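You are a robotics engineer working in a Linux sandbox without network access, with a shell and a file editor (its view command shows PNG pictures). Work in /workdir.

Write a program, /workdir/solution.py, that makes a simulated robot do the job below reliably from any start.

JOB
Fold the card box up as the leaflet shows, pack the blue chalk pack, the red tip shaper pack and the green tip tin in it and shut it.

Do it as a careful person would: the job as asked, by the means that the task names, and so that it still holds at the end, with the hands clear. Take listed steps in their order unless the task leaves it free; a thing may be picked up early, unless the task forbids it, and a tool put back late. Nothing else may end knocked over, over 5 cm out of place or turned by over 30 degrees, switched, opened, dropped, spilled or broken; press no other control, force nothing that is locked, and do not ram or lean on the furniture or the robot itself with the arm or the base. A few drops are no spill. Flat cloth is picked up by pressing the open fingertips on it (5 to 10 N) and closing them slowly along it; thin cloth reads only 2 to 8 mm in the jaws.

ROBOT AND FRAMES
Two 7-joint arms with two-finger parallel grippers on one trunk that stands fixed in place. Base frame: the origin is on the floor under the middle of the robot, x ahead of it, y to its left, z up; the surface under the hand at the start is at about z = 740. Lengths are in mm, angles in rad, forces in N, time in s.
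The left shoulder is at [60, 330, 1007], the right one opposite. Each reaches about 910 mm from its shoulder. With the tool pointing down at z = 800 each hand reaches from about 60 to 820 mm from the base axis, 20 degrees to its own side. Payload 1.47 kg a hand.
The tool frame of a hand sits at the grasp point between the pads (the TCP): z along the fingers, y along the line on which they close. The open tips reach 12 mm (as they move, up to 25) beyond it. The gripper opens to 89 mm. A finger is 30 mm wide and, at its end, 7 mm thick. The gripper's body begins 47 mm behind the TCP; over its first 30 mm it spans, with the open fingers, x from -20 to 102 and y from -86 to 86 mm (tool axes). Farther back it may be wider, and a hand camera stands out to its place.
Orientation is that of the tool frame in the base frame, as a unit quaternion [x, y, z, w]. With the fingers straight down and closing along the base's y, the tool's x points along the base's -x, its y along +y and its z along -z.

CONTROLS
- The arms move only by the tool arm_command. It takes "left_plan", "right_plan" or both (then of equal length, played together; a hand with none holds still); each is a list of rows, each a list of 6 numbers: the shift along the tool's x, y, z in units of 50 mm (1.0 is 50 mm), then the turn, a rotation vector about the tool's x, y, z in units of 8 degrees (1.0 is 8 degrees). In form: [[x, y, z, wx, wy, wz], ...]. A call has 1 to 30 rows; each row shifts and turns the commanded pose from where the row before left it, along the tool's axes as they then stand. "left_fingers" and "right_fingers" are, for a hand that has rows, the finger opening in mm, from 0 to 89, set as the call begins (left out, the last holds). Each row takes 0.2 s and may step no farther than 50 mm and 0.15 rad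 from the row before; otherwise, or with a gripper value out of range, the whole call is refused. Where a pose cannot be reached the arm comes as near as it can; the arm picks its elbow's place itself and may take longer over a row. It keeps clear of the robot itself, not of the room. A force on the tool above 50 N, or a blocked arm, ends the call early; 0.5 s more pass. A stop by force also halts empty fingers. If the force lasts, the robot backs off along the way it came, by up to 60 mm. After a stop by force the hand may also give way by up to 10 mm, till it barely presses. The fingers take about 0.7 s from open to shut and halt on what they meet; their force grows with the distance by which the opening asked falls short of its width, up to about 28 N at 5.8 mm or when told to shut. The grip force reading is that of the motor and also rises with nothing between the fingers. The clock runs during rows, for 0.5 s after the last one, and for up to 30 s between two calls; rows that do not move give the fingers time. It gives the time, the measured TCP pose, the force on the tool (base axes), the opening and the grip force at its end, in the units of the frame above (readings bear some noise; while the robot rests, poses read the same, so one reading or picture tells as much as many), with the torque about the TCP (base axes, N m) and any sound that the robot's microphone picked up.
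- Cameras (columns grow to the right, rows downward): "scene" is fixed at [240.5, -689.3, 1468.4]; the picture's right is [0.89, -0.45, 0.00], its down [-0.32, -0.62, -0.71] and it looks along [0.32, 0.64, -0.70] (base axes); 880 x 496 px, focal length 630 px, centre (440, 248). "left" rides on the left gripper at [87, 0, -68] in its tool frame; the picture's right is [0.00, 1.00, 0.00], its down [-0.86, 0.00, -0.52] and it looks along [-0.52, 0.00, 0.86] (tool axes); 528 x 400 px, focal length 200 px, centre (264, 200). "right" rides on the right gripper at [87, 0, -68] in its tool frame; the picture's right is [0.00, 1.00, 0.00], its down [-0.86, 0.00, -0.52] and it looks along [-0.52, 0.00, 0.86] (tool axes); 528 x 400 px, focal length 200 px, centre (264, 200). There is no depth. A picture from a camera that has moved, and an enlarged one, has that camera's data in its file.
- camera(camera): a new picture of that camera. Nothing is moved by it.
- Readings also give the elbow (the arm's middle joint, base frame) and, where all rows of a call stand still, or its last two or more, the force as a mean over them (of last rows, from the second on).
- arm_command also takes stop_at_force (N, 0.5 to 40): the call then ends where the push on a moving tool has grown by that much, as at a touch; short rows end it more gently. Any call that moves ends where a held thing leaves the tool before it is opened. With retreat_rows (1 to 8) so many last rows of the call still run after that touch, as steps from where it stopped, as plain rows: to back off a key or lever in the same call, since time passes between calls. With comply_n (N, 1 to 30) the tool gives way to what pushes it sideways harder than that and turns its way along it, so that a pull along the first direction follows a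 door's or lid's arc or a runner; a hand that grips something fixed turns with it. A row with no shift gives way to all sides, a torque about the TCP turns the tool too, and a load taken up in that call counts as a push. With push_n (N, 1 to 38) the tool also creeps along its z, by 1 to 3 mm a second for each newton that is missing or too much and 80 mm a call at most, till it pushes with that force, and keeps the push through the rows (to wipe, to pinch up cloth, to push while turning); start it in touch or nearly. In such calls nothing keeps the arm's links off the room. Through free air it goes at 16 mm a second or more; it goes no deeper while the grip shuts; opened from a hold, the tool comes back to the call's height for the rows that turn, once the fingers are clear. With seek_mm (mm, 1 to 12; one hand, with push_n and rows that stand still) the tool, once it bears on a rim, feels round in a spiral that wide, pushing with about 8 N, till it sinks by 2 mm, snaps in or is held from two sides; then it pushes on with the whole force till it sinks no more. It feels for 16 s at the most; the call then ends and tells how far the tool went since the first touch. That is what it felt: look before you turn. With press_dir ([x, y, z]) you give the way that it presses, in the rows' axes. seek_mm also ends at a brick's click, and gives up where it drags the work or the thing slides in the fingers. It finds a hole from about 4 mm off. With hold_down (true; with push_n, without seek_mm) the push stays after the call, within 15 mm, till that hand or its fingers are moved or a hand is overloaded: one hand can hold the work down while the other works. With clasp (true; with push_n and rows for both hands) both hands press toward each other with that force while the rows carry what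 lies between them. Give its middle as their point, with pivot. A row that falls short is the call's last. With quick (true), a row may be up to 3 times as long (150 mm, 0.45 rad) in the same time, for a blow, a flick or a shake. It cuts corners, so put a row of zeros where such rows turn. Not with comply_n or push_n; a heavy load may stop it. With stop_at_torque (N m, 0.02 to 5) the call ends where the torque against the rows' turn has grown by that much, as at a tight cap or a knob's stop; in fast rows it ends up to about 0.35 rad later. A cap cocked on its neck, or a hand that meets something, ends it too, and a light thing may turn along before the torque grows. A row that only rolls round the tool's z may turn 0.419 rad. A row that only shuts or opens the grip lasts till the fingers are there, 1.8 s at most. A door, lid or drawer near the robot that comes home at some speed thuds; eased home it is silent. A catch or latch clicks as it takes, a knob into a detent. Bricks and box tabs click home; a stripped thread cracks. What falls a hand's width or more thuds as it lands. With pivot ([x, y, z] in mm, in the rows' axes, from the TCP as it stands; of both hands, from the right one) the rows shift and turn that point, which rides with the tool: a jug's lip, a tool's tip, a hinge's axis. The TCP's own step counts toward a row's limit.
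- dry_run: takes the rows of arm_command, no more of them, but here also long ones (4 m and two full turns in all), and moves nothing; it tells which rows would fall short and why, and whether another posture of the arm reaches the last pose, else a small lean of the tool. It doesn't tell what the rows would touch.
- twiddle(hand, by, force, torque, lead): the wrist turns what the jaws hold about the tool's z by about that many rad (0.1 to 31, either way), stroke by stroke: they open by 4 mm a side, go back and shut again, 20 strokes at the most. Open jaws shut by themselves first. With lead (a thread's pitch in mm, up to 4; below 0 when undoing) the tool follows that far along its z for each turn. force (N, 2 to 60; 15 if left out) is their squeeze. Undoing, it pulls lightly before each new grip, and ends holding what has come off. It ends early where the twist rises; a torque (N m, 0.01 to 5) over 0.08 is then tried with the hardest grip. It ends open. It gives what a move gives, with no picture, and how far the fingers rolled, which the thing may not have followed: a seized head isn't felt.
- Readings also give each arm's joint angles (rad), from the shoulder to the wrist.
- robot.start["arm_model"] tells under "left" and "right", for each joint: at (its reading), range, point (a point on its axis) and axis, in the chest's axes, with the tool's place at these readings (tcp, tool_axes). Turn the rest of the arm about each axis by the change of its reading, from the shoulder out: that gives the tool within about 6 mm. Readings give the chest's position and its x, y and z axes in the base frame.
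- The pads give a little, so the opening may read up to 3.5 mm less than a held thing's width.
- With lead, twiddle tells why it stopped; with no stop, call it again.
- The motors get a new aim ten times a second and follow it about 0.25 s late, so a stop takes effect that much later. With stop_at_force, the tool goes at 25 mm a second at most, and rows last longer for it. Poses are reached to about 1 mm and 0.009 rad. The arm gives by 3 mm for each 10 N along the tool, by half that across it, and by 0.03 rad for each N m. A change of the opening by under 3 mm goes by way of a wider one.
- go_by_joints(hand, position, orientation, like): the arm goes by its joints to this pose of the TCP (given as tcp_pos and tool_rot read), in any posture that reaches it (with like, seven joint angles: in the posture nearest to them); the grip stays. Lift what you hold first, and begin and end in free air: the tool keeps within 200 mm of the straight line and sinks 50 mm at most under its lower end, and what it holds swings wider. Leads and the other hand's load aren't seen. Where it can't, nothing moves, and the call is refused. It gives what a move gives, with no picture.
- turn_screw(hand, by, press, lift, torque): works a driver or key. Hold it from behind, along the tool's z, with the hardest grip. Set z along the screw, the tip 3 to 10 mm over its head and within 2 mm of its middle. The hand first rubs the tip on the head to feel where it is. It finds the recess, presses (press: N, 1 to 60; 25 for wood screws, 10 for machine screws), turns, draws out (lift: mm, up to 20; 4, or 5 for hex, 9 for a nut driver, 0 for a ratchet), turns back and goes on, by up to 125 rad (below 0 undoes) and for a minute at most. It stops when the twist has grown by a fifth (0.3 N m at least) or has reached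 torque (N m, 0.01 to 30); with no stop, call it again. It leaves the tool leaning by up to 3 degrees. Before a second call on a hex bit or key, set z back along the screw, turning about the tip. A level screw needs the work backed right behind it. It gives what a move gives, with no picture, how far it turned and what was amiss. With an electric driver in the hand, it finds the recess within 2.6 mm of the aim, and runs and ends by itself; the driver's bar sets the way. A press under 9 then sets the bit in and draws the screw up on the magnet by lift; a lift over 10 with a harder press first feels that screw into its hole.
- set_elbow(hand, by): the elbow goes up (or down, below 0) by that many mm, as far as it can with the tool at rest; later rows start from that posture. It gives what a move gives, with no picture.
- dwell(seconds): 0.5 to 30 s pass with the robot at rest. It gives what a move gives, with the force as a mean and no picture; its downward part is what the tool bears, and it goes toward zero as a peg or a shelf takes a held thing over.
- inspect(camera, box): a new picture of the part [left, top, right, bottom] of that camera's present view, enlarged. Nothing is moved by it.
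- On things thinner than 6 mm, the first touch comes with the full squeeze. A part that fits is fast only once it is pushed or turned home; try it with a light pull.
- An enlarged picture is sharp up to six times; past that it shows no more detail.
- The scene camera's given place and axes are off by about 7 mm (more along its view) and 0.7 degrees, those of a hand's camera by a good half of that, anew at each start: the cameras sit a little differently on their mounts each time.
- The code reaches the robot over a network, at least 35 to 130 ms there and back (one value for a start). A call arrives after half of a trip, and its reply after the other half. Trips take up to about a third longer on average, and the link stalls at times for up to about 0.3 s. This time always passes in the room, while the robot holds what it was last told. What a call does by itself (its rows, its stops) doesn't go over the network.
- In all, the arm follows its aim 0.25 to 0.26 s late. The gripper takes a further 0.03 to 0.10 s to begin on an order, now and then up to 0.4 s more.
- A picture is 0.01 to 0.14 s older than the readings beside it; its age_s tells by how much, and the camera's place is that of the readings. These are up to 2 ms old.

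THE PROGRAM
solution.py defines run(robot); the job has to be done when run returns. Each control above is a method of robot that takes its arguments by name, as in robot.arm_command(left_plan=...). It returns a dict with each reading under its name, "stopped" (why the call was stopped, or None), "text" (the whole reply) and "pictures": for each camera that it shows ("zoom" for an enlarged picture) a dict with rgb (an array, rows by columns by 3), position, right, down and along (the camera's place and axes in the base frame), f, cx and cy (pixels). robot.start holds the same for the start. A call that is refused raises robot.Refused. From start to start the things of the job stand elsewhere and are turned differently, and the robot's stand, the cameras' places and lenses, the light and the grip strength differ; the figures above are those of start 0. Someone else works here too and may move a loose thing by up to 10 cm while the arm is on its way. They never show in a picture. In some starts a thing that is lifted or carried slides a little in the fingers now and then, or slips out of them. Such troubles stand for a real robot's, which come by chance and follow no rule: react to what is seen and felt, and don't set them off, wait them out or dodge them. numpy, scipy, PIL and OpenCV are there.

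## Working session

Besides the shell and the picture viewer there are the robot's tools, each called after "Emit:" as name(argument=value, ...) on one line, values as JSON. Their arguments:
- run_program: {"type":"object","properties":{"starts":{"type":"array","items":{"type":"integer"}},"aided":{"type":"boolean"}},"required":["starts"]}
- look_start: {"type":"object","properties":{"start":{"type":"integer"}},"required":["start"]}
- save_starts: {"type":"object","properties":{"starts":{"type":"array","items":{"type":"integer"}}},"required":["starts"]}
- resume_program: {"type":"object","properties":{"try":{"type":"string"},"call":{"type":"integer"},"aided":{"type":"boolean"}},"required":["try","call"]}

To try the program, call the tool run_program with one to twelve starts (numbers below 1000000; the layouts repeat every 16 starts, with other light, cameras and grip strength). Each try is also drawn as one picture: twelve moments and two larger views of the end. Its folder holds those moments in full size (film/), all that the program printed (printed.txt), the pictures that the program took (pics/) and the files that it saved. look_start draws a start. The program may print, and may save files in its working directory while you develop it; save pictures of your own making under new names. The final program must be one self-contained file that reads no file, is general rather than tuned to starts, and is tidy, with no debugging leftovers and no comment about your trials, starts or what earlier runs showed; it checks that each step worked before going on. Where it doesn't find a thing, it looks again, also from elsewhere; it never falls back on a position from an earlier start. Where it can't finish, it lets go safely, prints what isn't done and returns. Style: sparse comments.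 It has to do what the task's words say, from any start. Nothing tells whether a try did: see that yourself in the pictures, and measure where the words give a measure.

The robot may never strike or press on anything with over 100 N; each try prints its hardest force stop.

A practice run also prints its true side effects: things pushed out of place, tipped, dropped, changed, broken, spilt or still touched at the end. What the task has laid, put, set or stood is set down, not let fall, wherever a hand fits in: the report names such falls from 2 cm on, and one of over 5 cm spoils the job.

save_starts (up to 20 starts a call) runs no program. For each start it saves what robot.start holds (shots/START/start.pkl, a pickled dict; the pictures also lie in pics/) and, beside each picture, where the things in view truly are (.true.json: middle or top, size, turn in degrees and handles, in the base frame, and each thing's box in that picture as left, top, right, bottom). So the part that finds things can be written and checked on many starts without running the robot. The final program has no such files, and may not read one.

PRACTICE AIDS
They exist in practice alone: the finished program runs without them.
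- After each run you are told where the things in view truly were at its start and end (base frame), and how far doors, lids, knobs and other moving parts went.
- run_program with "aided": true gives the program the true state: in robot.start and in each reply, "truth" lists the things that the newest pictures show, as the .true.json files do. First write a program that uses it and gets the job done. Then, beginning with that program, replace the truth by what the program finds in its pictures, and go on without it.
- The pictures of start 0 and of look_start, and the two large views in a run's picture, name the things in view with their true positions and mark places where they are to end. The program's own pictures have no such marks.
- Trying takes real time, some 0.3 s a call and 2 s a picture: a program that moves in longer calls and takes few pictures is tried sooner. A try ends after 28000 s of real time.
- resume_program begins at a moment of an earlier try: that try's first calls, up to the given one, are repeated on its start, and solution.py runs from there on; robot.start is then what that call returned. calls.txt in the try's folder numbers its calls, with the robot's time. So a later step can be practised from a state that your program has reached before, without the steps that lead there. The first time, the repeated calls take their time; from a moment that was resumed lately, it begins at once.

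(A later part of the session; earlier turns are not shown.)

```bash
cd /workdir; cat src/b_sight.py
```

```text
def mirrored(half):
    return half + [(-u, v) for u, v in reversed(half)]


def box_panels():
    """Name: (parent, a point of the crease, the way from the crease into the panel, outline) on the flat blank."""
    panels = {
        "base": (None, None, None, mirrored([(86.5, -66.5), (86.5, 66.5)])),
        "front": ("base", (0, -66.5), -V, mirrored([(87.5, -109.7), (87.5, -66.5)])),
        "top": ("front", (0, -109.7), -V, mirrored([(83, -116.3), (83, -109.7)])),
        "inner": ("top", (0, -116.3), -V, mirrored([(80.5, -156), (83, -116.3)])),
        "back": ("base", (0, 66.5), V, mirrored([(87.5, 66.5), (87.5, 109.7)])),
        "lid": ("back", (0, 109.7), V, mirrored([(82, 109.7), (82, 232.7)])),
        "flap": ("lid", (0, 232.7), V, mirrored([(77, 232.7), (66, 268)])),
    }
    for h, name in HAND.items():
        for part, parent, crease, way, outline in (
                ("side", "base", (86.5, 0), U * h, [(86.5, -63.3), (129.7, -63.3), (129.7, 63.3), (86.5, 63.3)]),
                ("front ear", name + " side", (0, -63.3), -V,
                 [(89.3, -63.3), (128.2, -63.3), (128.2, -98), (118.5, -118), (89.3, -118)]),
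                ("back ear", name + " side", (0, 63.3), V,
                 [(89.3, 63.3), (128.2, 63.3), (128.2, 94), (118.5, 113), (89.3, 113)]),
                ("tab", "inner", (0, -156), -V, [(31, -159), (64, -159), (64, -156), (31, -156)]),
                ("wing", "lid", (82, 0), U * h,
                 [(82, 115), (90, 117), (100, 125), (110, 140), (118, 155), (118, 213), (82, 227)])):
            panels[f"{name} {part}"] = (parent, (crease[0] * h, crease[1]), way, [(u * h, v) for u, v in outline])
    return panels


PANELS = box_panels()
FLAT = {name: 0.0 for name in PANELS if name != "base"}
MIDDLE = vec(0, 55, 0)
THINGS = {"red tip shaper pack": (72, 34, 20), "blue chalk pack": (54, 28, 25), "green tip tin": (45, 45, 19)}
RED, BLUE, TIN = THINGS


def prism(outline, low, high):
    return np.array([(u, v, z) for z in (low, high) for u, v in outline], float)


SLABS = {name: prism(panel[3], 0, 3) for name, panel in PANELS.items()}


def spin(axis, deg):
    return cv2.Rodrigues(np.radians(deg) * np.asarray(axis, float))[0]


def box_solids(state):
    """The corners of each panel for a place of the box and an angle of each crease."""
    placed = {"base": (spin(Z, state["yaw"]), vec(state["u"], state["v"], 0))}
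    for name, (parent, crease, way, _) in PANELS.items():
        if parent:
            rot, shift = placed[parent]
            hinge, fold = vec(*crease, 1.5), spin((way[1], -way[0], 0), state[name])
            placed[name] = rot @ fold, shift + rot @ (hinge - fold @ hinge)
    return [SLABS[name] @ rot.T + shift for name, (rot, shift) in placed.items()]


def thing_solids(state):
    length, width, height = state["size"]
    if state["round"]:
        outline = [(length / 2 * cos(a), width / 2 * sin(a)) for a in range(0, 360, 20)]
    else:
        outline = mirrored([(length / 2, -width / 2), (length / 2, width / 2)])
    return [prism(outline, 0, height) @ spin(Z, state["yaw"]).T + vec(state["u"], state["v"], state["z"])]


def gripper_solids(opening):
    """Blocks that cover the gripper, in tool axes."""
    def block(x, y0, y1, z0, z1):
        return prism([(-x, y0), (x, y0), (x, y1), (-x, y1)], z0, z1)

    half, end = opening / 2, tip(opening)[2]
    solids = [block(42, -66, 66, -70, -40)]
    for s in (1, -1):
        solids += [block(19, s * (half - 4), s * (half + 18), end - 50, end + 4),
                   block(22, s * (half * 0.5 - 4), s * (half + 44), -50, end - 38)]
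    return solids


class View:
    """A picture, its camera and what each pixel's colour says."""

    def __init__(self, name, picture, fix, cast=None, hand=None):
        self.name, self.fix = name, fix
        self.origin = TO_BASE.inv().apply(picture["position"] - TABLE_TOP)
        self.axes = TO_BASE.inv().apply(np.array([picture[k] for k in ("right", "down", "along")]))
        self.f, self.centre = picture["f"], vec(picture["cx"], picture["cy"]) - 0.5
        rgb = cv2.GaussianBlur(np.asarray(picture["rgb"], np.float32), (0, 0), 0.8) + 6
        self.light = np.log(rgb.mean(2))
        self.open = np.ones(rgb.shape[:2], bool)
        if hand:
            pose, opening = hand
            solids = [Frame(*pose).rot.apply(s) + pose[0] for s in gripper_solids(opening)]
            self.open = self.shadow(solids) == 0
        red, blue = np.log(rgb[..., 0] / rgb[..., 1]), np.log(rgb[..., 2] / rgb[..., 1])
        if cast is None:
            bright = self.light > np.percentile(self.light, 40)
            tan = bright & (red > 0.07) & (red < 0.24) & (blue < -0.16) & (blue > -0.36)
            cast = vec(np.median(red[tan]) - 0.13, np.median(blue[tan]) + 0.24) if tan.sum() > 3000 else vec(0, 0)
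        self.cast = cast
        self.red, self.blue = red - np.float32(cast[0]), blue - np.float32(cast[1])
        self.tan = rgb @ np.float32([np.exp(-cast[0]), -0.55, -0.45 * np.exp(-cast[1])])
        self.hues = {RED: self.red + self.blue * 0.8 > 0.13,
                     BLUE: (self.blue > 0.04) & (self.blue - self.red > 0.2),
                     TIN: (self.red + self.blue * 0.5 < -0.42) & (self.blue < -0.15)}
        self.card = (0.75 * self.red - 0.65 * self.blue > 0.16) & (self.tan > 12) & (self.red > 0) & ~self.hues[RED]
        self.table = (self.red < -0.06) & (self.blue < -0.05) & ~self.hues[TIN]
        packs = cv2.dilate((self.hues[RED] | self.hues[BLUE] | self.hues[TIN]).astype(np.uint8), np.ones((5, 5))) > 0
        self.clear = self.open & ~packs

    def project(self, points, fix=None):
        fix = self.fix if fix is None else fix
        seen = (points - self.origin) @ (cv2.Rodrigues(np.radians(fix[3:]))[0] @ self.axes).T + fix[:3]
        return self.centre + self.f * seen[..., :2] / np.maximum(seen[..., 2:], 5)

    def shadow(self, solids, scale=1.0):
        """The pixels that the solids cover."""
        mask = np.zeros([int(n * scale) for n in self.light.shape], np.uint8)
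        for solid in solids:
            corners = np.clip((self.project(solid) + 0.5) * scale - 0.5, -2e4, 2e4)
            cv2.fillConvexPoly(mask, cv2.convexHull((corners * 16).astype(np.int32)), 1, shift=4)
        return mask

    def sample(self, image, pixels):
        pixels = pixels.astype(np.float32)
        return cv2.remap(image.astype(np.float32), pixels[..., 0], pixels[..., 1], cv2.INTER_LINEAR)

    def outline(self, solids):
        """Points along the solids' common outline, as (solid, corner, corner, share), with outward normals."""
        first = np.cumsum([0] + [len(s) for s in solids])
        pixels = self.project(np.concatenate(solids))
        marks = []
        for k in range(len(solids)):
            hull = first[k] + cv2.convexHull(pixels[first[k]:first[k + 1]].astype(np.float32), returnPoints=False)[:, 0]
            for a, b in zip(hull, np.roll(hull, -1)):
                n = min(int(np.linalg.norm(pixels[b] - pixels[a]) / 3), 60)
                marks += [(a, b, (i + 0.5) / n) for i in range(n)]
        a, b, share = np.array(marks).reshape(-1, 3).T
        a, b, share = a.astype(int), b.astype(int), share[:, None]
        along = pixels[b] - pixels[a]
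        normals = along[:, ::-1] * vec(1, -1) / np.linalg.norm(along, axis=1, keepdims=True)
        corners = np.concatenate(solids)
        spots = self.project(corners[a] * (1 - share) + corners[b] * share)
        probes = spots[:, None] + normals[:, None] * vec(-2.5, 1, 2.5, 4)[:, None]
        covered = self.sample(self.shadow(solids, 3), probes * 3 + 1) > 0.5
        keep = covered[:, 0] & ~covered[:, 1:].any(1)
        return a[keep], b[keep], share[keep], spots[keep], normals[keep]

    def rim(self, solids, reach):
        """Where the card's rim really lies across the solids' outline."""
        a, b, share, spots, normals = self.outline(solids)
        if not len(a):
            return a, b, share, spots, normals, np.zeros(0, bool)
        steps = np.arange(-reach - 3, reach + 3.01, 0.5)
        probes = spots[:, None] + normals[:, None] * steps[:, None]
        seen = self.sample(self.clear, probes)[:, np.abs(steps) <= 4].min(1) > 0.9
        tan = self.sample(self.tan, probes)
        drop = sum(tan[:, 6 - k:len(steps) - 6 - k] - tan[:, 6 + k:len(steps) - 6 + k] for k in range(1, 6)) / 5
        card = self.sample(self.card, probes)
        likely = (1.2 - card[:, 12:]) * (0.2 + card[:, :-12]) * (1 - 0.3 * (steps[6:-6] / reach) ** 2)
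        rough = np.argmax(drop * likely, 1)
        near = np.abs(np.arange(drop.shape[1]) - rough[:, None]) <= 3
        best = np.clip(np.argmax(drop * near, 1), 1, drop.shape[1] - 2)
        before, peak, after = (drop[np.arange(len(best)), best + k] for k in (-1, 0, 1))
        offset = steps[6 + best] + 0.25 * np.clip((after - before) / np.maximum(2 * peak - before - after, 1e-4), -2, 2)
        spots = spots + normals * offset[:, None]
        return a[seen], b[seen], share[seen], spots[seen], normals[seen], peak[seen] > 6


def plan_view(views, score, height, cell=4):
    """The views' scores summed over a level grid, and the grid."""
    grid = np.stack([*np.meshgrid(np.arange(-700, 700, cell), np.arange(0, 1040, cell))], -1).astype(float)
    points = np.dstack([grid, np.full(grid.shape[:2], float(height))])
    total = np.zeros(grid.shape[:2], np.float32)
    for view in views:
        ahead = (points - view.origin) @ view.axes[2] > 50
        total += view.sample(score(view) * view.open, view.project(points)) * ahead
    return total, grid


def find_blank(views):
    """Search the whole table for the flat blank."""
    top, grid = plan_view(views, lambda view: view.card * 1.0 - view.table, 3)
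    top, best = np.clip(top, -1, 1), (-np.inf,)
    for yaw in range(-180, 180, 4):
        centre = -turn(Z, yaw).apply(MIDDLE)
        shape = np.zeros((129, 129), np.uint8)
        for solid in box_solids(dict(FLAT, u=centre[0], v=centre[1], yaw=yaw)):
            cv2.fillConvexPoly(shape, cv2.convexHull(np.round(solid[:, :2] / 4 + 64).astype(np.int32)), 1)
        shape = 2.0 * shape - cv2.dilate(shape, np.ones((9, 9)))
        _, score, _, (col, row) = cv2.minMaxLoc(cv2.filter2D(top, -1, shape, borderType=cv2.BORDER_CONSTANT))
        best = max(best, (score / np.abs(shape).sum(), *(grid[row, col] + centre[:2]), yaw))
    return dict(FLAT, u=best[1], v=best[2], yaw=best[3]) if best[0] > 0.35 else None


def climb(score, state, steps, rounds):
    """Improve the named entries of a state one by one, with ever smaller steps."""
    best = score(state)
    for k in range(rounds):
        for _ in range(6):
            before = best
            for name, step in steps.items():
                for sign in (1, -1):
                    trial = {**state, name: state[name] + sign * step / 2 ** k}
                    value = score(trial)
                    if value > best:
                        state, best = trial, value
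                        break
            if best == before:
                break
    return state, best


def fit_rim(views, state, spread, reaches=(8, 4, 2.5), calibrate=False):
    """Fit the box's outline to the card's rim; `spread` names what is free and how far it is trusted.

    Returns the new state and the share of the outline that lies on the rim.
    """
    names, start = list(spread), state
    fixes = {view.name: view.fix for view in views} if calibrate else {}
    trust = np.concatenate([list(spread.values())] + [[4, 4, 4, 0.5, 0.5, 0.5]] * len(fixes))
    prior = np.concatenate([[start[name] for name in names]] + [np.zeros(6)] * len(fixes))
    x = np.concatenate([prior[:len(names)], *fixes.values()])

    def misses(x):
        corners = np.concatenate(box_solids({**start, **dict(zip(names, x))}))
        fix = dict(zip(fixes, x[len(names):].reshape(-1, 6)))
        return np.concatenate([
            ((view.project(corners[a] * (1 - share) + corners[b] * share, fix.get(view.name)) - spots) * normals).sum(1)[hit]
            for view, (a, b, share, spots, normals, hit) in zip(views, rims)])

    for reach in reaches:
        rims = [view.rim(box_solids(state), reach) for view in views]
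        soft = reach / 4

        def residuals(x):
            miss = misses(x) / soft
            return np.concatenate([np.sign(miss) * np.sqrt(np.log1p(miss ** 2)) * 0.5, (x - prior) / trust])

        x = least_squares(residuals, x, x_scale=trust, diff_step=None, max_nfev=12).x
        state = {**start, **dict(zip(names, x))}
        for fix, new in zip(fixes.values(), x[len(names):].reshape(-1, 6)):
            fix[:] = new
    return state, (np.abs(misses(x)) < 1.2).sum() / max(sum(len(rim[0]) for rim in rims), 60)


def agreement(views, maps, solids, scale=0.5):
    return sum(float((view.shadow(solids, scale) * score).sum()) for view, score in zip(views, maps))


def shrunk(score, scale=0.5):
    return cv2.resize(score.astype(np.float32), None, fx=scale, fy=scale, interpolation=cv2.INTER_AREA)


def find_thing(views, name, allowed, floor):
    """Find one of the things to pack where `allowed` says it may be; `floor` gives the height that it lies at."""
    masks = {view: cv2.morphologyEx(view.hues[name].astype(np.uint8), cv2.MORPH_CLOSE, np.ones((7, 7))) for view in views}
    votes, grid = plan_view(views, masks.get, 15)
    seen, _ = plan_view(views, lambda view: 1.0, 15)
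    votes = cv2.blur(votes / np.maximum(seen, 0.5 + 0.25 * len(views)), (7, 7)) * allowed(grid)
    _, peak, _, (col, row) = cv2.minMaxLoc(votes)
    if peak < 0.25:
        return None
    u, v = grid[row, col]
    a, b, c = THINGS[name]
    maps = [(2.0 * masks[view] - 1) * view.open for view in views]
    best = None
    for size, doubt in [((a, b, c), 1), ((a, c, b), 0.88), ((b, c, a), 0.88)][:1 if name == TIN else 3]:
        def score(state):
            return agreement(views, maps, thing_solids(state), 1)

        starts = [dict(u=u, v=v, z=floor(u, v), yaw=yaw, size=size, round=name == TIN) for yaw in range(0, 180, 30)]
        state, value = climb(score, max(starts, key=score), dict(u=8, v=8, yaw=0 if name == TIN else 16), 5)
        if best is None or value * doubt > best[0]:
            best = value * doubt, state
    area = agreement(views, [view.open for view in views], thing_solids(best[1]), 1)
    return best[1] if best[0] > 0.15 * area > 0 else None


def find_edge(views):
    """How far ahead the table's near edge lies."""
    u, v = np.meshgrid(np.arange(-450, 450, 6.0), np.arange(120, 640, 1.0))
    points, rise = np.dstack([u, v, 0 * u]), 0
    for view in views:
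        pixels = view.project(points)
        table, seen = view.sample(view.table, pixels), view.sample(view.open & ~view.card, pixels)
        rise = rise + ((table[6:] - table[:-6]) * seen[6:] * seen[:-6]).sum(1)
    k = int(np.argmax(rise))
    near = slice(max(k - 6, 0), k + 7)
    return float(np.average(v[3:-3, 0][near], weights=np.maximum(rise[near], 1e-6))) if rise[k] > 15 else None
```

```bash
cd /workdir; cat src/c_room.py src/d_things.py
```

```text
class Room(Arms):
    """Looks at the table and keeps track of what lies on it."""

    def __init__(self, robot):
        super().__init__(robot)
        self.fix = {name: np.zeros(6) for name in ("scene", *HAND.values())}
        self.cast = {}
        self.box = self.edge = self.grid = self.table = self.room = None
        self.things = {}

    def seen(self, name, picture):
        hand = next(((self.measured(h), self.opening(h)) for h in HAND if HAND[h] == name), None)
        return View(name, picture, self.fix[name], self.cast.get(name), hand)

    def view(self, name):
        reply = self.robot.camera(camera=name)
        return self.seen(name, reply["pictures"][name])

    def views_from(self, places, cameras):
        """Pictures from both hands, with the wrists rolled as given."""
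        self.frame = Frame()
        self.reach({h: self.swing(h, (places[h], tool(cameras[h]))) for h in HAND}, {RIGHT: 0, LEFT: 0})
        self.wait(0.5)
        return [self.view(name) for name in HAND.values()]

    def survey(self):
        """Find the blank, calibrate the hands' cameras on it, and map the table."""
        first = [self.seen(name, picture) for name, picture in self.robot.start["pictures"].items()]
        box = find_blank(first)
        for ahead in (450, 620):
            box = box or find_blank(self.views_from({h: vec(150 * h, ahead, 230) for h in HAND}, {RIGHT: -V, LEFT: -V}))
        if box is None:
            raise Failed("the blank was not found")
        u, v, _ = Frame.flat(box).out((MIDDLE, tool(V)))[0]
        middle, views = vec(np.clip(u, -80, 80), np.clip(v, 440, 630), 215), []
        for apart, ahead, cameras in ((100, 0, (-V, -V)), (95, 0, (U, -U)), (100, 10, (V, V))):
            views += self.views_from({h: middle + vec(apart * h, ahead, 0) for h in HAND}, dict(zip(HAND, cameras)))
        self.cast = {name: np.median([view.cast for view in views if view.name == name], 0) for name in HAND.values()}
        self.box, share = fit_rim(views, find_blank(views) or box, dict(u=50, v=50, yaw=20), (10, 5, 2.5), True)
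        self.edge = find_edge(views)
        if share < 0.6 or self.edge is None:
            raise Failed("the blank and the table's edge were not made out")
        self.map_table(views + first)
        for name in THINGS:
            self.search(name, views + [view for view in first if view.name != "scene"])

    def map_table(self, views):
        """`table` holds how far each cell lies from the table's rim, `room` how far from what stands on it."""
        green, self.grid = plan_view(views, lambda view: view.table, 0)
        free = cv2.morphologyEx(np.uint8((green > 0.9) & (self.grid[..., 1] > self.edge)), cv2.MORPH_OPEN, np.ones((4, 4)))
        _, labels, stats, _ = cv2.connectedComponentsWithStats(free)
        free = np.uint8(np.isin(labels, 1 + np.flatnonzero(stats[1:, cv2.CC_STAT_AREA] > 600)))
        top = cv2.fillConvexPoly(np.zeros_like(free), cv2.convexHull(cv2.findNonZero(free)), 1)
        self.table = cv2.distanceTransform(top, cv2.DIST_L2, 5) * 4
        taken = np.uint8((self.table > 12) & (free == 0) & ~self.covered(box_solids(self.box), 16))
        self.room = cv2.distanceTransform(1 - cv2.morphologyEx(taken, cv2.MORPH_OPEN, np.ones((4, 4))), cv2.DIST_L2, 5) * 4

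    def cell(self, place):
        col, row = np.clip(np.round((np.asarray(place)[:2] - self.grid[0, 0]) / 4), 0, np.array(self.grid.shape[1::-1]) - 1)
        return int(row), int(col)

    def covered(self, solids, margin=0):
        """The cells of the map that lie under the solids, or within a margin of them."""
        mask = np.ones(self.grid.shape[:2], np.uint8)
        for solid in solids:
            corners = np.round((solid[:, :2] - self.grid[0, 0]) * 4).astype(np.int32)
            cv2.fillConvexPoly(mask, cv2.convexHull(corners), 0, shift=4)
        return cv2.distanceTransform(mask, cv2.DIST_L2, 5) * 4 <= margin if margin else mask == 0

    def floor(self, u, v):
        lying = [solid for solid in box_solids(self.box) if solid[:, 2].max() < 8]
        return 3.0 * self.covered(lying)[self.cell((u, v))]

    def spot(self, name, views, near=None):
        def allowed(grid):
            return self.table > 0 if near is None else np.linalg.norm(grid - (near["u"], near["v"]), axis=-1) < 140

        thing = find_thing(views, name, allowed, self.floor)
        if thing:
            self.things[name] = thing
        return thing

    def search(self, name, views=None):
        """Find a thing anywhere on the table, looking from ever other places."""
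        if views and self.spot(name, views):
            return
        for apart, ahead, camera in ((130, 0, V), (280, 60, V), (250, 120, -V), (110, 160, V), (330, 0, -V)):
            places = {h: vec(apart * h, min(self.edge + 90 + ahead, 620), 230) for h in HAND}
            if self.spot(name, self.views_from(places, {RIGHT: camera, LEFT: camera})):
                return
        raise Failed(f"the {name} was not found")

    def rise(self, *hands, height=130):
        self.go({h: (vec(*self.pose(h)[0][:2], max(height, self.pose(h)[0][2])), self.pose(h)[1]) for h in hands})

    def home(self, *hands):
        """Take the hands up beside the box, from where their cameras see it."""
        self.frame = Frame((self.box["u"], self.box["v"], 0))
        self.reach({h: self.swing(h, (vec(190 * h, 10, 190), tool(V))) for h in hands}, {h: 0 for h in hands})
        for h in hands:
            self.ease(h)
        self.frame = Frame.flat(self.box)

    def look(self, **expected):
        """Measure where the box stands and how its creases are bent."""
        self.home(RIGHT, LEFT)
        self.wait(0.5)
        views = [self.view(name) for name in HAND.values()]
        self.box = self.measure(views, {**self.box, **{name.replace("_", " "): a for name, a in expected.items()}})
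        self.frame = Frame.flat(self.box)
        return views

    def measure(self, views, state):
        return state


SLOTS = {RED: (-24, 26), BLUE: (-30, -24), TIN: (42, 2)}


class Packer(Room):
    """Picks the three things up and sets them down."""

    def footprint(self, name, margin=0):
        return self.covered(thing_solids(self.things[name]), margin)

    def grasps(self, name):
        """Ways to take a thing, best first, as (hand, pose, opening, width, upright)."""
        thing = self.things[name]
        place = vec(thing["u"], thing["v"], thing["z"])
        others = [s for other in self.things if other != name for s in thing_solids(self.things[other])]
        walls = [s for s in box_solids(self.box) if s[:, 2].max() > 12]
        taken = self.covered(others + walls)
        yaws = range(0, 360, 30) if thing["round"] else thing["yaw"] + np.arange(0, 360, 90)
        found = []
        for yaw in yaws:
            camera = turn(Z, yaw).apply(U)
            width = thing["size"][1 if abs(wrap(yaw - thing["yaw"], 180)) < 45 else 0]
            for spare in (30, 20, 12):
                opening = min(width + spare, 88)
                fingers = [prism([(x, y * s) for x in (-17, 17) for y in (opening / 2, opening / 2 + 11)], 0, 0)
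                           @ spin(Z, yaw).T + place for s in (1, -1)]
                clash = (self.covered(fingers) & taken).sum()
                for h in HAND:
                    home = vec(330 * h, 60, 0) - place
                    facing = camera @ home / np.linalg.norm(home)
                    for lean in (0, 12, 24):
                        rot = tool(camera, camera * np.sign(facing or 1), lean)
                        pose = at(place + Z * (4 + 14 * sin(lean)), rot, tip(width))
                        hand = prism([(x, y) for x in (-45, 110) for y in (-40, 40)], 0, 0) @ spin(Z, yaw).T + place
                        if facing < 0.8 and all(self.reaches(h, (pose[0] + Z * up, rot)) for up in (0, 70)):
                            tall = self.covered([s for s in walls if s[:, 2].max() > 70]) & self.covered([hand])
                            cost = (10 * clash + tall.sum() + width - spare / 4 + 5 * lean + 8 * facing
                                    - 0.2 * h * place[0] + 6 * abs(camera[1]) * thing["round"])
                            found.append((cost, (h, pose, opening, width, lean == 0)))
                            break
        if not found:
            raise Failed(f"the {name} is out of reach")
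        return min(found, key=lambda grasp: grasp[0])[1]

    def pick(self, name):
        """Take a thing; returns the hand and the hand's pose in the thing's frame, or None."""
        self.frame = Frame()
        for _ in range(4):
            h, (place, rot), opening, width, _ = self.grasps(name)
            self.rise(RIGHT, LEFT, height=200)
            self.reach({h: self.swing(h, (vec(*place[:2], 200), rot)),
                        -h: self.swing(-h, (vec(-320 * h, 400, 220), tool(V)))}, {h: opening})
            self.reach({h: (place + Z * 70, rot)})
            before = self.things[name]
            thing = self.spot(name, [self.view(HAND[h])], before)
            if thing is None:
                self.rise(h, height=200)
                self.search(name)
                continue
            hand, pose, opening, width, _ = self.grasps(name)
            if hand == h and np.linalg.norm(pose[0] - place) < 15 and (pose[1] * rot.inv()).magnitude() < 0.6:
                break
        else:
            return None
        self.reach({h: (pose[0] + Z * 42, pose[1])}, {h: opening})
        if not self.go({h: pose}, step=6, stop_at_force=4):
            self.grip(h, 0)
            if abs(self.opening(h) + 1.5 - width) < 5:
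                return h, Frame((thing["u"], thing["v"], thing["z"]), turn(Z, thing["yaw"])).into(pose)
        self.release(h, opening)
        return None

    def release(self, h, opening):
        self.aim[h] = self.measured(h)
        self.grip(h, min(opening, 88))
        self.rise(h, height=90)

    def carry(self, name, h, grasp, goal, yaw):
        """Take the held thing to a place, low over the table, and set it down; tells whether it got there."""
        thing, width = self.things[name], self.opening(h)
        start, goal = vec(thing["u"], thing["v"], 0), vec(*goal[:2], 0)
        way = self.swing(h, Frame(goal, turn(Z, yaw)).out(grasp), 16)
        walls = self.covered([s for s in box_solids(self.box) if s[:, 2].max() > 12], 75)
        lifts = [52 if walls[self.cell(start + (goal - start) * k)] else 31 for k in np.linspace(0, 1, len(way) + 1)]
        level = Frame(start).out(grasp)[0][2]
        way = [(vec(*place[:2], level + lift), rot) for (place, rot), lift in zip([self.pose(h)] + way, lifts)]
        end = Frame(goal + Z * self.floor(*goal[:2]), turn(Z, yaw)).out(grasp)
        held = not self.go({h: way + way[-1:]}, step=25, carrying=True) and self.opening(h) > width - 4
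        if held:
            self.go({h: way[-1]}, carrying=True)
            stopped = self.go({h: (end[0] - Z * 8, end[1])}, step=4, stop_at_force=3, carrying=True)
            held = self.opening(h) > width - 4
            if held and stopped and self.pose(h)[0][2] > end[0][2] + 13:
                self.go({h: way[::-1]}, step=25, carrying=True)
                self.go({h: (self.pose(h)[0] - Z * 60, way[0][1])}, step=4, stop_at_force=3, carrying=True)
                held = False
            elif held:
                self.things[name] = dict(thing, u=goal[0], v=goal[1], z=self.floor(*goal[:2]), yaw=yaw)
        self.release(h, width + 9)
        return held

    def park(self, name, zone):
        """Move a thing to the nearest free place outside a zone."""
        picked = self.pick(name)
        if picked is None:
            return
        h, grasp = picked
        thing = self.things[name]
        others = [s for other in self.things if other != name for s in thing_solids(self.things[other])]
        gap = cv2.distanceTransform(np.uint8(~zone), cv2.DIST_L2, 5) * 4
        stretch = np.linalg.norm(self.grid - (330 * h, 60), axis=-1)
        cost = (np.linalg.norm(self.grid - (thing["u"], thing["v"]), axis=-1) + 1000 * self.covered(others, 62)
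                + 30 * (np.maximum(50 - gap, 0) + np.maximum(48 - self.table, 0) + np.maximum(stretch - 660, 0)
                        + np.maximum(290 - stretch, 0)) + 8 * np.maximum(85 - self.room, 0))
        self.carry(name, h, grasp, self.grid[np.unravel_index(np.argmin(cost), cost.shape)], thing["yaw"])
        self.rise(h, height=110)
        if not self.spot(name, [self.view(HAND[h])], self.things[name]):
            self.rise(h, height=200)
            self.search(name)
        self.rise(h, height=200)

    def clear(self, zone):
        """Move whichever of the things lie in a zone out of it; tells whether any was moved."""
        for moves in range(8):
            inside = [name for name in THINGS if (self.footprint(name) & zone).any()]
            if not inside:
                return moves > 0
            self.park(inside[moves % len(inside)], zone)
        raise Failed("the table could not be cleared for folding")

    def packed(self, name):
        """Whether a thing lies in the box, clear of where the lid's wings and flap come down."""
        box = Frame.flat(self.box)
        u, v, z = box.rot.inv().apply(thing_solids(self.things[name])[0] - box.origin).T
        return np.abs(u).max() < 71 and v.min() > -47 and v.max() < 63 and z.max() < 40

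    def pack(self):
        for _ in range(12):
            views = self.look()
            for name in THINGS:
                if not self.spot(name, views, self.things[name]):
                    self.search(name)
            left = [name for name in THINGS if not self.packed(name)]
            if not left:
                return
            self.frame = Frame()
            name = left[0]
            if not self.grasps(name)[4]:
                self.park(name, self.covered(box_solids(self.box), 45))
                continue
            picked = self.pick(name)
            if picked:
                h, grasp = picked
                box = Frame.flat(self.box)
                camera = grasp[1].apply(U)
                yaws = (-np.degrees(np.arctan2(camera[1], camera[0])) + vec(0, 180) if name == TIN else vec(0, 180))
                yaw = max(yaws, key=lambda a: turn(Z, a).apply(camera) @ vec(h, -2, 0))
                self.carry(name, h, grasp, box.out((vec(*SLOTS[name], 0), box.rot))[0], self.box["yaw"] + yaw)
            self.rise(RIGHT, LEFT, height=200)
        raise Failed("not all three things are in the box")
```

```bash
cd /workdir; cat dev/lib.py dev/ops.py
```

```text
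import numpy as np, pickle, cv2
from PIL import Image
from scipy.spatial.transform import Rotation as Rot
np.set_printoptions(precision=1,suppress=True,linewidth=200)
A=lambda *x:np.array(x,float)
SHORT={'left side':'LS','right side':'RS','left front ear':'LFE','right front ear':'RFE','left back ear':'LBE','right back ear':'RBE','front wall':'FW','wall top':'WT','inner wall':'IW','back wall':'BW','lid':'LID','left lid wing':'LW','right lid wing':'RW','lid flap':'FL'}
HAND={1:'right',-1:'left'}
U,V,Z=np.eye(3)
sin=lambda a:np.sin(np.radians(a))
cos=lambda a:np.cos(np.radians(a))
def turn(axis,deg): return Rot.from_rotvec(np.radians(deg)*np.array(axis,float))
def ori(cam,lean=None,deg=0):
    x=np.array(cam,float);R=Rot.from_matrix(np.stack([x,np.cross(-Z,x),-Z],1))
    if lean is None: return R
    ax=np.cross(Z,lean);return turn(ax/np.linalg.norm(ax),deg)*R
def tipz(w): return 12+np.sqrt(55**2-(w/2-9)**2)-42.04
def at(P,R,loc): return (np.array(P,float)-R.apply(loc),R)
def padpt(R,side,w): return A(0,np.sign(R.apply(V)@side)*w/2,tipz(w))
class Dev:
    def __init__(s,robot):
        s.rb=robot;s.r=robot.start;s.n=0
        s.T={};s.take(robot.start)
        if 'left_tcp_pos' not in s.r: s.r=robot.dwell(seconds=0.5)
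        s.cmd={h:s.meas(h) for h in HAND}
        s.take(s.r);s.V=1
    def take(s,r):
        for t in r.get('truth') or []: s.T[t['name']]=t
        s.fresh={t['name'] for t in r.get('truth') or []}
    def setbox(s,pose=None):
        if pose is None:
            b=s.T['card box'];pose=(b['centre'][0],b['centre'][1],np.radians(b['yaw']))
        s.c=A(pose[0],pose[1],740);s.Rb=Rot.from_euler('z',pose[2])
    def meas(s,h): return np.array(s.r[HAND[h]+'_tcp_pos']),Rot.from_quat(s.r[HAND[h]+'_tool_rot'])
    def pose(s,h): p,R=s.meas(h);return s.tob(p),s.Rb.inv()*R
    def pt(s,h,loc): p,R=s.pose(h);return p+R.apply(loc)
    def force(s,h): return s.Rb.inv().apply(s.r[HAND[h]+'_ft_force'])
    def tob(s,p): return s.Rb.inv().apply(np.array(p)-s.c)
    def go(s,ways,w={},step=40,rstep=0.13,tag=None,loaded=False,**kw):
        W={}
        for h,way in ways.items():
            if isinstance(way,tuple): way=[way]
            W[h]=[(s.c+s.Rb.apply(np.array(p,float)),s.Rb*R) for p,R in way]
            if not loaded: s.cmd[h]=s.meas(h)
        m=max(len(x) for x in W.values());n=[1]*m
        for h,way in W.items():
            way+=[way[-1]]*(m-len(way))
            p0,R0=s.cmd[h]
            for i,(p,R) in enumerate(way):
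                n[i]=max(n[i],int(np.ceil(max(np.linalg.norm(p-p0)/step,(R0.inv()*R).magnitude()/rstep))));p0,R0=p,R
        P={}
        for h,way in W.items():
            p0,R0=s.cmd[h];P[h]=[]
            for (p,R),k in zip(way,n):
                rv=(R0.inv()*R).as_rotvec()
                P[h]+=[(p0+(p-p0)*i/k,R0*Rot.from_rotvec(rv*i/k)) for i in range(1,k+1)];p0,R0=p,R
        i=0
        while i<sum(n):
            a={}
            for h in P:
                p0,R0=s.cmd[h];rows=[]
                for p,R in P[h][i:i+30]:
                    rows.append([float(x) for x in list(R0.inv().apply(p-p0)/50)+list((R0.inv()*R).as_rotvec()/np.radians(8))]);p0,R0=p,R
                a[HAND[h]+'_plan']=rows;s.cmd[h]=(p0,R0)
                if h in w:a[HAND[h]+'_fingers']=float(w[h])
            s.r=s.rb.arm_command(**a,**kw);s.take(s.r)
            st=s.r['stopped']
            if st and 'held thing left' in st:
                print('  left:',st[:40]);i+=max(int(st.split('row ')[1].split()[0])-1,0)
                for h in HAND:s.cmd[h]=s.meas(h)
                for h in P:
                    if np.linalg.norm(P[h][i][0]-s.cmd[h][0])>45 or (P[h][i][1].inv()*s.cmd[h][1]).magnitude()>0.145: i=max(i-1,0)
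                continue
            if st:break
            i+=30
        for h in P:
            if s.r['stopped'] or 'push_n' in kw or 'comply_n' in kw: s.cmd[h]=s.meas(h)
        err=max(np.linalg.norm(s.meas(h)[0]-W[h][-1][0]) for h in W)
        odd=(s.r['stopped'] and 'stop_at_force' not in kw and s.V) or (err>6 and not loaded and not s.r['stopped'] and 'push_n' not in kw) or any(k in s.r['text'] for k in('click','thud','crack','short'))
        if (tag and s.V) or odd: s.log(tag,list(W),{h:x[-1] for h,x in W.items()})
        return s.r
    def settle(s,ways,**kw):
        s.go(ways,**kw)
        for k in range(2):
            last={h:(x if isinstance(x,tuple) else x[-1]) for h,x in ways.items()}
            if max(np.linalg.norm(s.pose(h)[0]-x[0]) for h,x in last.items())<1.3:break
            s.go(last)
    def swing(s,h,p,R,w=None):
        """Go to a pose, rolling the wrist the way that stays within its range."""
        p0,R0=s.pose(h)
        def head(Q):
            x=(s.Rb*Q).apply(U);a=np.degrees(np.arctan2(x[1],x[0]))*h
            return ((a+140)%360-140)*h
        a0,a1=head(R0),head(R);n=int(abs(a1-a0)/30)+1
        rest=((turn(Z,a1-a0)*R0).inv()*R).as_rotvec()
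        way=[(p0+(np.array(p)-p0)*i/n,turn(Z,(a1-a0)*i/n)*R0*Rot.from_rotvec(rest*i/n)) for i in range(1,n+1)]
        return way
    def ang(s):
        o=' '.join(f"{v}={s.T['card box '+k]['now']:.0f}" for k,v in SHORT.items() if 'card box '+k in s.fresh and abs(s.T['card box '+k]['now'])>1.5 and (s.show is None or v in s.show))
        if 'card box' in s.fresh:
            b=s.T['card box'];c=s.tob(b['centre']);o+=f" b({c[0]:.0f},{c[1]:.0f},{c[2]:.0f},{b['yaw']:.0f},t{b['tilt']})"
        return o
    show=None
    def log(s,tag,hands=(),aim=None):
        o=f"{s.r['time_s']:.0f}s {tag}:"
        f=lambda x:','.join(f'{a:.0f}' for a in x)
        for h in hands:
            p,R=s.meas(h)
            o+=f" {HAND[h][0].upper()}({f(s.tob(p))}) F({f(s.force(h))}) w{s.r[HAND[h]+'_grip_width']:.0f}"
            if aim:
                e=np.linalg.norm(p-aim[h][0]);ea=np.degrees((R.inv()*aim[h][1]).magnitude())
                if e>3 or ea>1.5:o+=f' E{e:.0f}/{ea:.0f}'
        if s.r['stopped']:o+=' STOP '+str(s.r['stopped'])[11:70]
        for l in s.r['text'].split('\n'):
            if any(k in l for k in('sound','click','thud','crack','short')): o+=' ['+l[:150]+']'
        print(o,'|',s.ang())
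    def pic(s,cam,name=None,box=None):
        r=s.rb.camera(camera=cam) if box is None else s.rb.inspect(camera=cam,box=box)
        s.take(r);s.n+=1
        p=list(r['pictures'].values())[0]
        name=name or cam
        Image.fromarray(p['rgb']).save(f'v{s.n:02d}_{name}.png');pickle.dump((p,r.get('truth')),open(f'v{s.n:02d}_{name}.pkl','wb'))
        return p
    def wait(s,t): s.r=s.rb.dwell(seconds=t);s.take(s.r)
def hold(d,h,P,R,force=22):
    tip=A(0,0,tipz(0))
    low=abs(R.apply(U)[2])*13+abs(R.apply(V)[2])*6.5
    P=A(P[0],P[1],3+low)
    d.go({h:d.swing(h,*at(P+Z*70,R,tip))},w={h:0})
    d.go({h:at(P+Z*6,R,tip)})
    d.go({h:at(P-Z*6,R,tip)},stop_at_force=3,step=3)
    d.go({h:[d.pose(h)]*8},push_n=force,hold_down=True,press_dir=[float(x) for x in R.inv().apply(-Z)])
    d.setbox()
def unhold(d,h,z=100):
    p,R=d.pose(h);d.go({h:(p+Z*30,R)},loaded=True,step=8);rise(d,h,z)
def rise(d,h,z=130,w=None):
    p,R=d.pose(h);d.go({h:(A(p[0],p[1],max(z,p[2])),R)},w={} if w is None else {h:w})
def home(d,hs=(1,-1)):
    d.go({h:d.swing(h,A(h*200,-20,170),ori(V)) for h in hs})
    for h in hs:
        like=A(0.3,0,0,2.25,0,0.92,0.3)
        q=np.array(d.r[HAND[h]+'_joint angles'])
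        if d.V>1:print('q',h,q)
        if abs(q-like)[[0,2,4]].max()>0.6:
            p,R=d.meas(h)
            d.r=d.rb.go_by_joints(hand=HAND[h],position=list(map(float,p)),orientation=list(map(float,R.as_quat())),like=list(map(float,like)));d.take(d.r)
            d.cmd[h]=d.meas(h)
            if d.V>1:print('  reset',np.array(d.r[HAND[h]+'_joint angles']),d.r[HAND[h]+'_elbow'])
TIP=A(0,0,tipz(0))
def scoop(d,h,hinge,out,length,cam,top,tilt=30,w=80):
    """Get the pad under a panel that overhangs the table and fold it up."""
    H=A(hinge[0],hinge[1],1.5);R=ori(cam,out,tilt);pad=padpt(R,out,w)
    e=lambda a:out*cos(a)+Z*sin(a);up=90-tilt
    d.go({h:d.swing(h,*at(H+out*(length+10)+Z*65,R,pad))},w={h:w})
    d.go({h:[at(H+out*(length+10)-Z*2,R,pad),at(H+out*(length+1)-Z*16,R,pad)]},step=15,tag='under')
    way=[at(H+(length-4)*e(a)+1.5*e(a-90)-14*e(up),R,pad) for a in np.arange(-3,up+1,6)]
    way+=[at(H+(length-14)*e(a)+1.5*e(a-90),R,pad) for a in np.linspace(up+8,top,5)]
    d.go({h:way},step=8,tag='scoop')
    return lambda:d.go({h:[at(H+r*e(a),R,pad) for a,r in((top*0.75,length-8),(top/2,length-3),(top/2-10,length+8),(top/2,length+40))]},step=12,tag='left')
def crease(d,h,hinge,out,cam,force=22):
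    H=A(hinge[0],hinge[1],1.5);e=lambda a:out*cos(a)+Z*sin(a);R=ori(cam,out,15)
    P=lambda a,r=30:at(H+r*e(a)+7*e(a-90),R,TIP)
    d.go({h:[at(H+out*45+Z*65,R,TIP)]*2},w={h:0})
    d.go({h:[P(40,42),P(65),P(90),P(105),P(120),P(135,28),P(145,27)]},step=8)
    for k in range(2): d.go({h:[d.pose(h)]*30},push_n=force,press_dir=[float(x) for x in R.inv().apply(e(250))],tag='press')
    p,_=d.pose(h);d.go({h:(p+e(60)*22,R)},loaded=True,step=6)
    d.go({h:[P(120),P(105),P(90),P(70),at(H+out*22+Z*65,R,TIP)]},step=8,tag='side')
def fold_side(d,s,edge):
    out=U*s
    scoop(d,s,(s*86.5,d.tob((edge,d.c[1]-s*130,740))[1]-22),out,43.2,V,120)()
    crease(d,s,(s*86.5,-15),out,V)
def fold_ear(d,s,e,top=152):
    """e=-1 front, +1 back."""
    h=s;R=ori(V)
    def P(b,z=9,r=32):
        n=A(s*cos(b),e*sin(b),0);off=1.5+max(15*abs(n[1])+6.5*abs(n[0]),10*abs(n[1])+12.5*abs(n[0]))
        return at(A(s*86.5,e*63.3,z)+r*A(-s*sin(b),e*cos(b),0)+off*n,R,TIP)
    d.go({h:d.swing(h,*P(-55,65))},w={h:0})
    d.go({h:[P(-55)]})
    d.go({h:[P(b) for b in np.linspace(-40,top,14)]},step=8)
    d.wait(6);d.log('ear',[h])
    d.go({h:[P(b) for b in np.linspace(top-15,65,6)]+[P(65,65)]},step=12,tag='back')
def nudge(d,s):
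    R=ori(V);P=lambda u,z:at(A(s*(u+12.5),-15,z),R,TIP)
    d.go({s:[P(108,65),P(108,25)]})
    d.go({s:[P(86,25)]*2},step=8,tag='nudge')
    d.go({s:[P(105,25),P(105,70)]},step=20,tag='nudged')
def drag(d,goal,spots,force=14):
    R=d.Rb.inv()*ori(U)
    P={h:A(*spots[h],3) for h in HAND}
    d.go({h:d.swing(h,*at(P[h]+Z*50,R,TIP)) for h in HAND},w={1:0,-1:0})
    d.go({h:at(P[h]+Z*4,R,TIP) for h in HAND})
    d.go({h:[d.pose(h)]*10 for h in HAND},push_n=force,tag='press')
    t=d.tob((goal[0],goal[1],740));a=(goal[2]-d.Rb.as_euler('xyz',degrees=True)[2]+180)%360-180
    d.go({h:[(t*k+turn(Z,a*k).apply(d.pose(h)[0]),R) for k in np.linspace(0.1,1,10)] for h in HAND},step=15,push_n=force,tag='drag')
    d.go({h:(d.pose(h)[0]+Z*80,R) for h in HAND},tag='up')
def find_edge(d,h,guess):
    R=d.Rb.inv()*ori(U);P=lambda x,z:at(d.tob((x,-h*175,740+z)),R,TIP)
    d.go({h:d.swing(h,*P(guess-40,60))},w={h:0});d.go({h:P(guess-40,-10)})
    d.go({h:P(guess+20,-10)},stop_at_force=3,step=3)
    x=d.meas(h)[0][0]+15
    d.go({h:[P(x-30,-10),P(x-30,70)]});print('edge',x);return x
def roll_front(d,h):
    w=45;O=lambda t:ori(U*h,-V,t)
    back=scoop(d,h,(0,-66.5),-V,89.5,U*h,88)
    d.wait(3);back()
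    R=O(35);up=padpt(R,V,w);lo=padpt(R,-V,w)
    d.go({h:at(A(0,-150,90),R,up)},w={h:w})
    arc=lambda a,r:A(0,-66.5-r*cos(a),1.5+r*sin(a))
    top=lambda a,r:A(0,-66.5+r*sin(a),44.7+r*cos(a))
    d.go({h:[at(A(0,-148,50),R,up)]+[at(arc(a,r)-V*9,R,up) for a,r in((45,79),(60,79),(75,79),(90,79))]},step=8)
    d.go({h:[at(top(a,36)+7*A(0,-cos(a),sin(a)),R,up) for a in(15,30,45)]},step=5,loaded=True)
    d.go({h:at(A(0,-68,31),R,lo)},step=5,tag='wall',loaded=True)
    w=36;lo=padpt(R,-V,w)
    for t,z in((33,26),(28,19),(18,14),(8,12)):
        d.go({h:at(A(0,-67.5,z),O(t),lo)},w={h:w},step=4,loaded=True,tag=f'roll{t}')
def shove(d,h,dx):
    p,R=d.pose(h);d.go({h:(p+d.Rb.inv().apply(U*dx),R)},step=12,tag='shove',push_n=16,press_dir=[float(x) for x in R.inv().apply(-Z)])
def grip(d,h,P=(20,38),lean=(0.5,0.85),deg=24):
    d.setbox();hold(d,h,(h*P[0],P[1]),ori(V,A(h*lean[0],lean[1],0),deg),32)
def swap(d,h):
    home(d,[-h]);unhold(d,h);home(d,[h])
def pinch_front(d,h,u=55,z=24):
    R=ori(U*h,U*h,25);P=A(h*u,-63.2,z);ax=R.apply(Z)
    d.go({h:d.swing(h,*at(P-ax*70,R,TIP))},w={h:36})
    d.settle({h:at(P,R,TIP)})
    d.go({h:[at(P,R,TIP)]*4},w={h:0},tag='pinch')
    return at(P,R,TIP)
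def unpinch(d,h,w=30,back=60):
    p,R=d.pose(h)
    d.go({h:[(p,R)]*3},w={h:w});d.go({h:(p-R.apply(Z)*back,R)})
def raise_lid(d,h,held):
    g=-h;p,R=held;E=A(0,-68,0)
    tilt=lambda t:(E+turn(U,t).apply(p-E),turn(U,t)*R)
    Q=ori(-U*h,U*h,55);P=lambda u,v,z:at(A(h*u,v,z),Q,TIP)
    d.go({h:d.swing(h,*P(150,175,90))},w={h:0},tag='beside')
    d.go({g:[tilt(t) for t in(5,10,15)]},step=5,loaded=True,tag='tilt')
    d.go({h:[P(150,175,22),P(88,175,22)]},step=20,tag='under')
    d.go({h:[P(88,175,32),P(85,170,45),P(80,163,58)],g:[tilt(t) for t in(10,5,0)]},step=6,loaded=True,tag='down')
    for way in([(150,75),(130,92)],[(105,104),(80,110)],[(58,111),(36,106)]):
        d.go({h:[P(72,v,z) for v,z in way]},step=8,tag='lid')
    d.wait(6)
    d.go({h:[P(72,v,z) for v,z in((60,112),(90,112),(130,108),(170,98))]},step=15,tag='back')
    d.go({h:P(160,170,130)},tag='out')

class Lid:
    def __init__(s,v,z,lean): s.o=A(0,v,z);s.R=turn(U,-lean)
    def __call__(s,pose): return s.o+s.R.apply(pose[0]),s.R*pose[1]
def pinch_lid(d,h,L):
    R=ori(U*h,U*h,35)
    P=lambda u,z:L(at(A(h*u,0,z),R,TIP))
    d.go({h:d.swing(h,*P(150,150))},w={h:80})
    d.go({h:P(80,146)})
    d.settle({h:P(46,100)},tag='over')
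    d.go({h:[P(46,100)]*5},w={h:0},tag='pinched')
def unpinch_lid(d,h,L):
    p,R=d.pose(h);d.go({h:[(p,R)]*3},w={h:70});d.go({h:[(p+L.R.apply(Z*46+U*h*34),R),(p+L.R.apply(Z*50+U*h*110),R)]})
def wrap(d,h,L,hinge,out,R,corner,squeeze=0):
    P=lambda r,depth,w=0:L(at(hinge+out*r-V*depth,R,A(0,0,tipz(w))+corner))
    p,Q=P(20,-25)
    d.go({h:d.swing(h,p+U*h*70,Q)},w={h:0})
    d.go({h:P(20,-25)})
    d.go({h:[P(20,20),P(16,27)]},step=7,tag='fwd')
    d.go({h:P(0,28)},step=6,tag='90',loaded=True)
    d.go({h:[P(-20,26),P(-24,15)]},step=6,tag='135',loaded=True)
    d.wait(2)
    d.go({h:[P(-20,26),P(0,28),P(42,28)]},step=15,tag='out',loaded=True)
    w=44
    d.go({h:[P(42,0,w)]*2},w={h:w})
    d.go({h:P(0,0,w)},step=6,tag='90')
    d.go({h:P(-30,0,w)},step=6,tag='135',loaded=True)
    d.go({h:[P(-30,1.5,6)]*5},w={h:squeeze},tag='squeeze',loaded=True)
    d.wait(7)
def wrap_wing(d,h,L): wrap(d,h,L,A(h*82,0,84),U*h,ori(U*h,U*h,50),A(-15,0,0))
def leave_wing(d,h,L):
    p,R=d.pose(h);q=p+L.R.apply(-V*6)
    d.go({h:[(q,R)]*4},w={h:85},tag='open')
    d.go({h:(q+L.R.apply(A(h*90,0,30)),R)},tag='left')
def wrap_flap(d,h,L,squeeze=0):
    wrap(d,h,L,A(h*30,0,123),Z,ori(U*h,U*h,40),A(15,0,0),squeeze)
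    p,R=d.pose(h);q=p+L.R.apply(-V*6)
    d.go({h:[(q,R)]*4},w={h:85},tag='open')
    d.go({h:[(q+L.R.apply(Z*45+U*h*38),R),(q+L.R.apply(Z*60+U*h*130),R)]},tag='left')
def close_lid(d,h):
    g=-h;w=60;W=72
    S=lambda u,v,z,t=25:at(A(h*u,v,z),ori(-V,-V,t),A(-14,0,tipz(w)))
    Q=ori(-U*h,U*h,55);B=lambda v,z,roll=36,u=62:at(A(h*u,v,z),turn(U,-roll)*Q,A(-13,h*W/2,tipz(W)))
    d.go({g:d.swing(g,*S(40,-85,90)),h:d.swing(h,*B(205,55,36,150))},w={g:w,h:W})
    d.go({g:[S(40,-85,38),S(40,-69,38)],h:[B(205,50,36,150),B(205,50)]},step=20,tag='set')
    d.go({h:[B(133,56)]},step=8,tag='0')
    d.go({h:[B(95,55)]},step=8,tag='30')
    d.go({h:[B(78,47)]},step=6,tag='45',loaded=True)
    d.go({h:[B(69,33)]},step=5,tag='62',loaded=True)
    w=30
    d.go({g:[S(40,-95,42),S(0,-100,66,0),S(0,-86,66,-12)]},w={g:w})
    for v,z,t in((-72,62,-12),(-62,56,-6),(-49,52,5)):
        d.go({g:S(0,v,z,t)},step=4,tag=f'flap{v}',loaded=True)
    for r in(26,15): d.go({h:B(68.5,33,r)},rstep=0.04,tag=f'roll{r}',loaded=True)
    d.go({g:[S(0,-80,56,5)]},tag='off')
    d.go({h:B(68.5,33,4)},rstep=0.04,tag='90',loaded=True)
    d.go({g:[S(0,-80,70,0),S(0,-25,70,0)]},w={g:0});w=0
    d.go({g:S(0,-25,38,0)},stop_at_force=8,step=3,tag='press')
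    d.wait(6)
    p,R=d.pose(h);d.go({h:[(p+Z*25+V*5,R),(p+Z*60+U*h*100,R)]},tag='free')
    d.go({g:S(0,-25,110,0)},tag='free')
    d.wait(10);d.log('later');d.pic(HAND[h])

def bend_flap(d,h,L):
    R=ori(U*h,U*h,40)
    P=lambda r,depth:L(at(A(h*30,-depth,123+r),R,A(15,0,tipz(0))))
    p,Q=P(20,-25)
    d.go({h:d.swing(h,p+U*h*70,Q)},w={h:0})
    d.go({h:P(20,-25)})
    d.go({h:[P(20,20),P(16,27),P(-11,28)]},step=7,tag='flap');d.wait(5)
    d.go({h:[P(0,30),P(30,28),(P(40,28)[0]+U*h*110,Q)]},tag='off')
```

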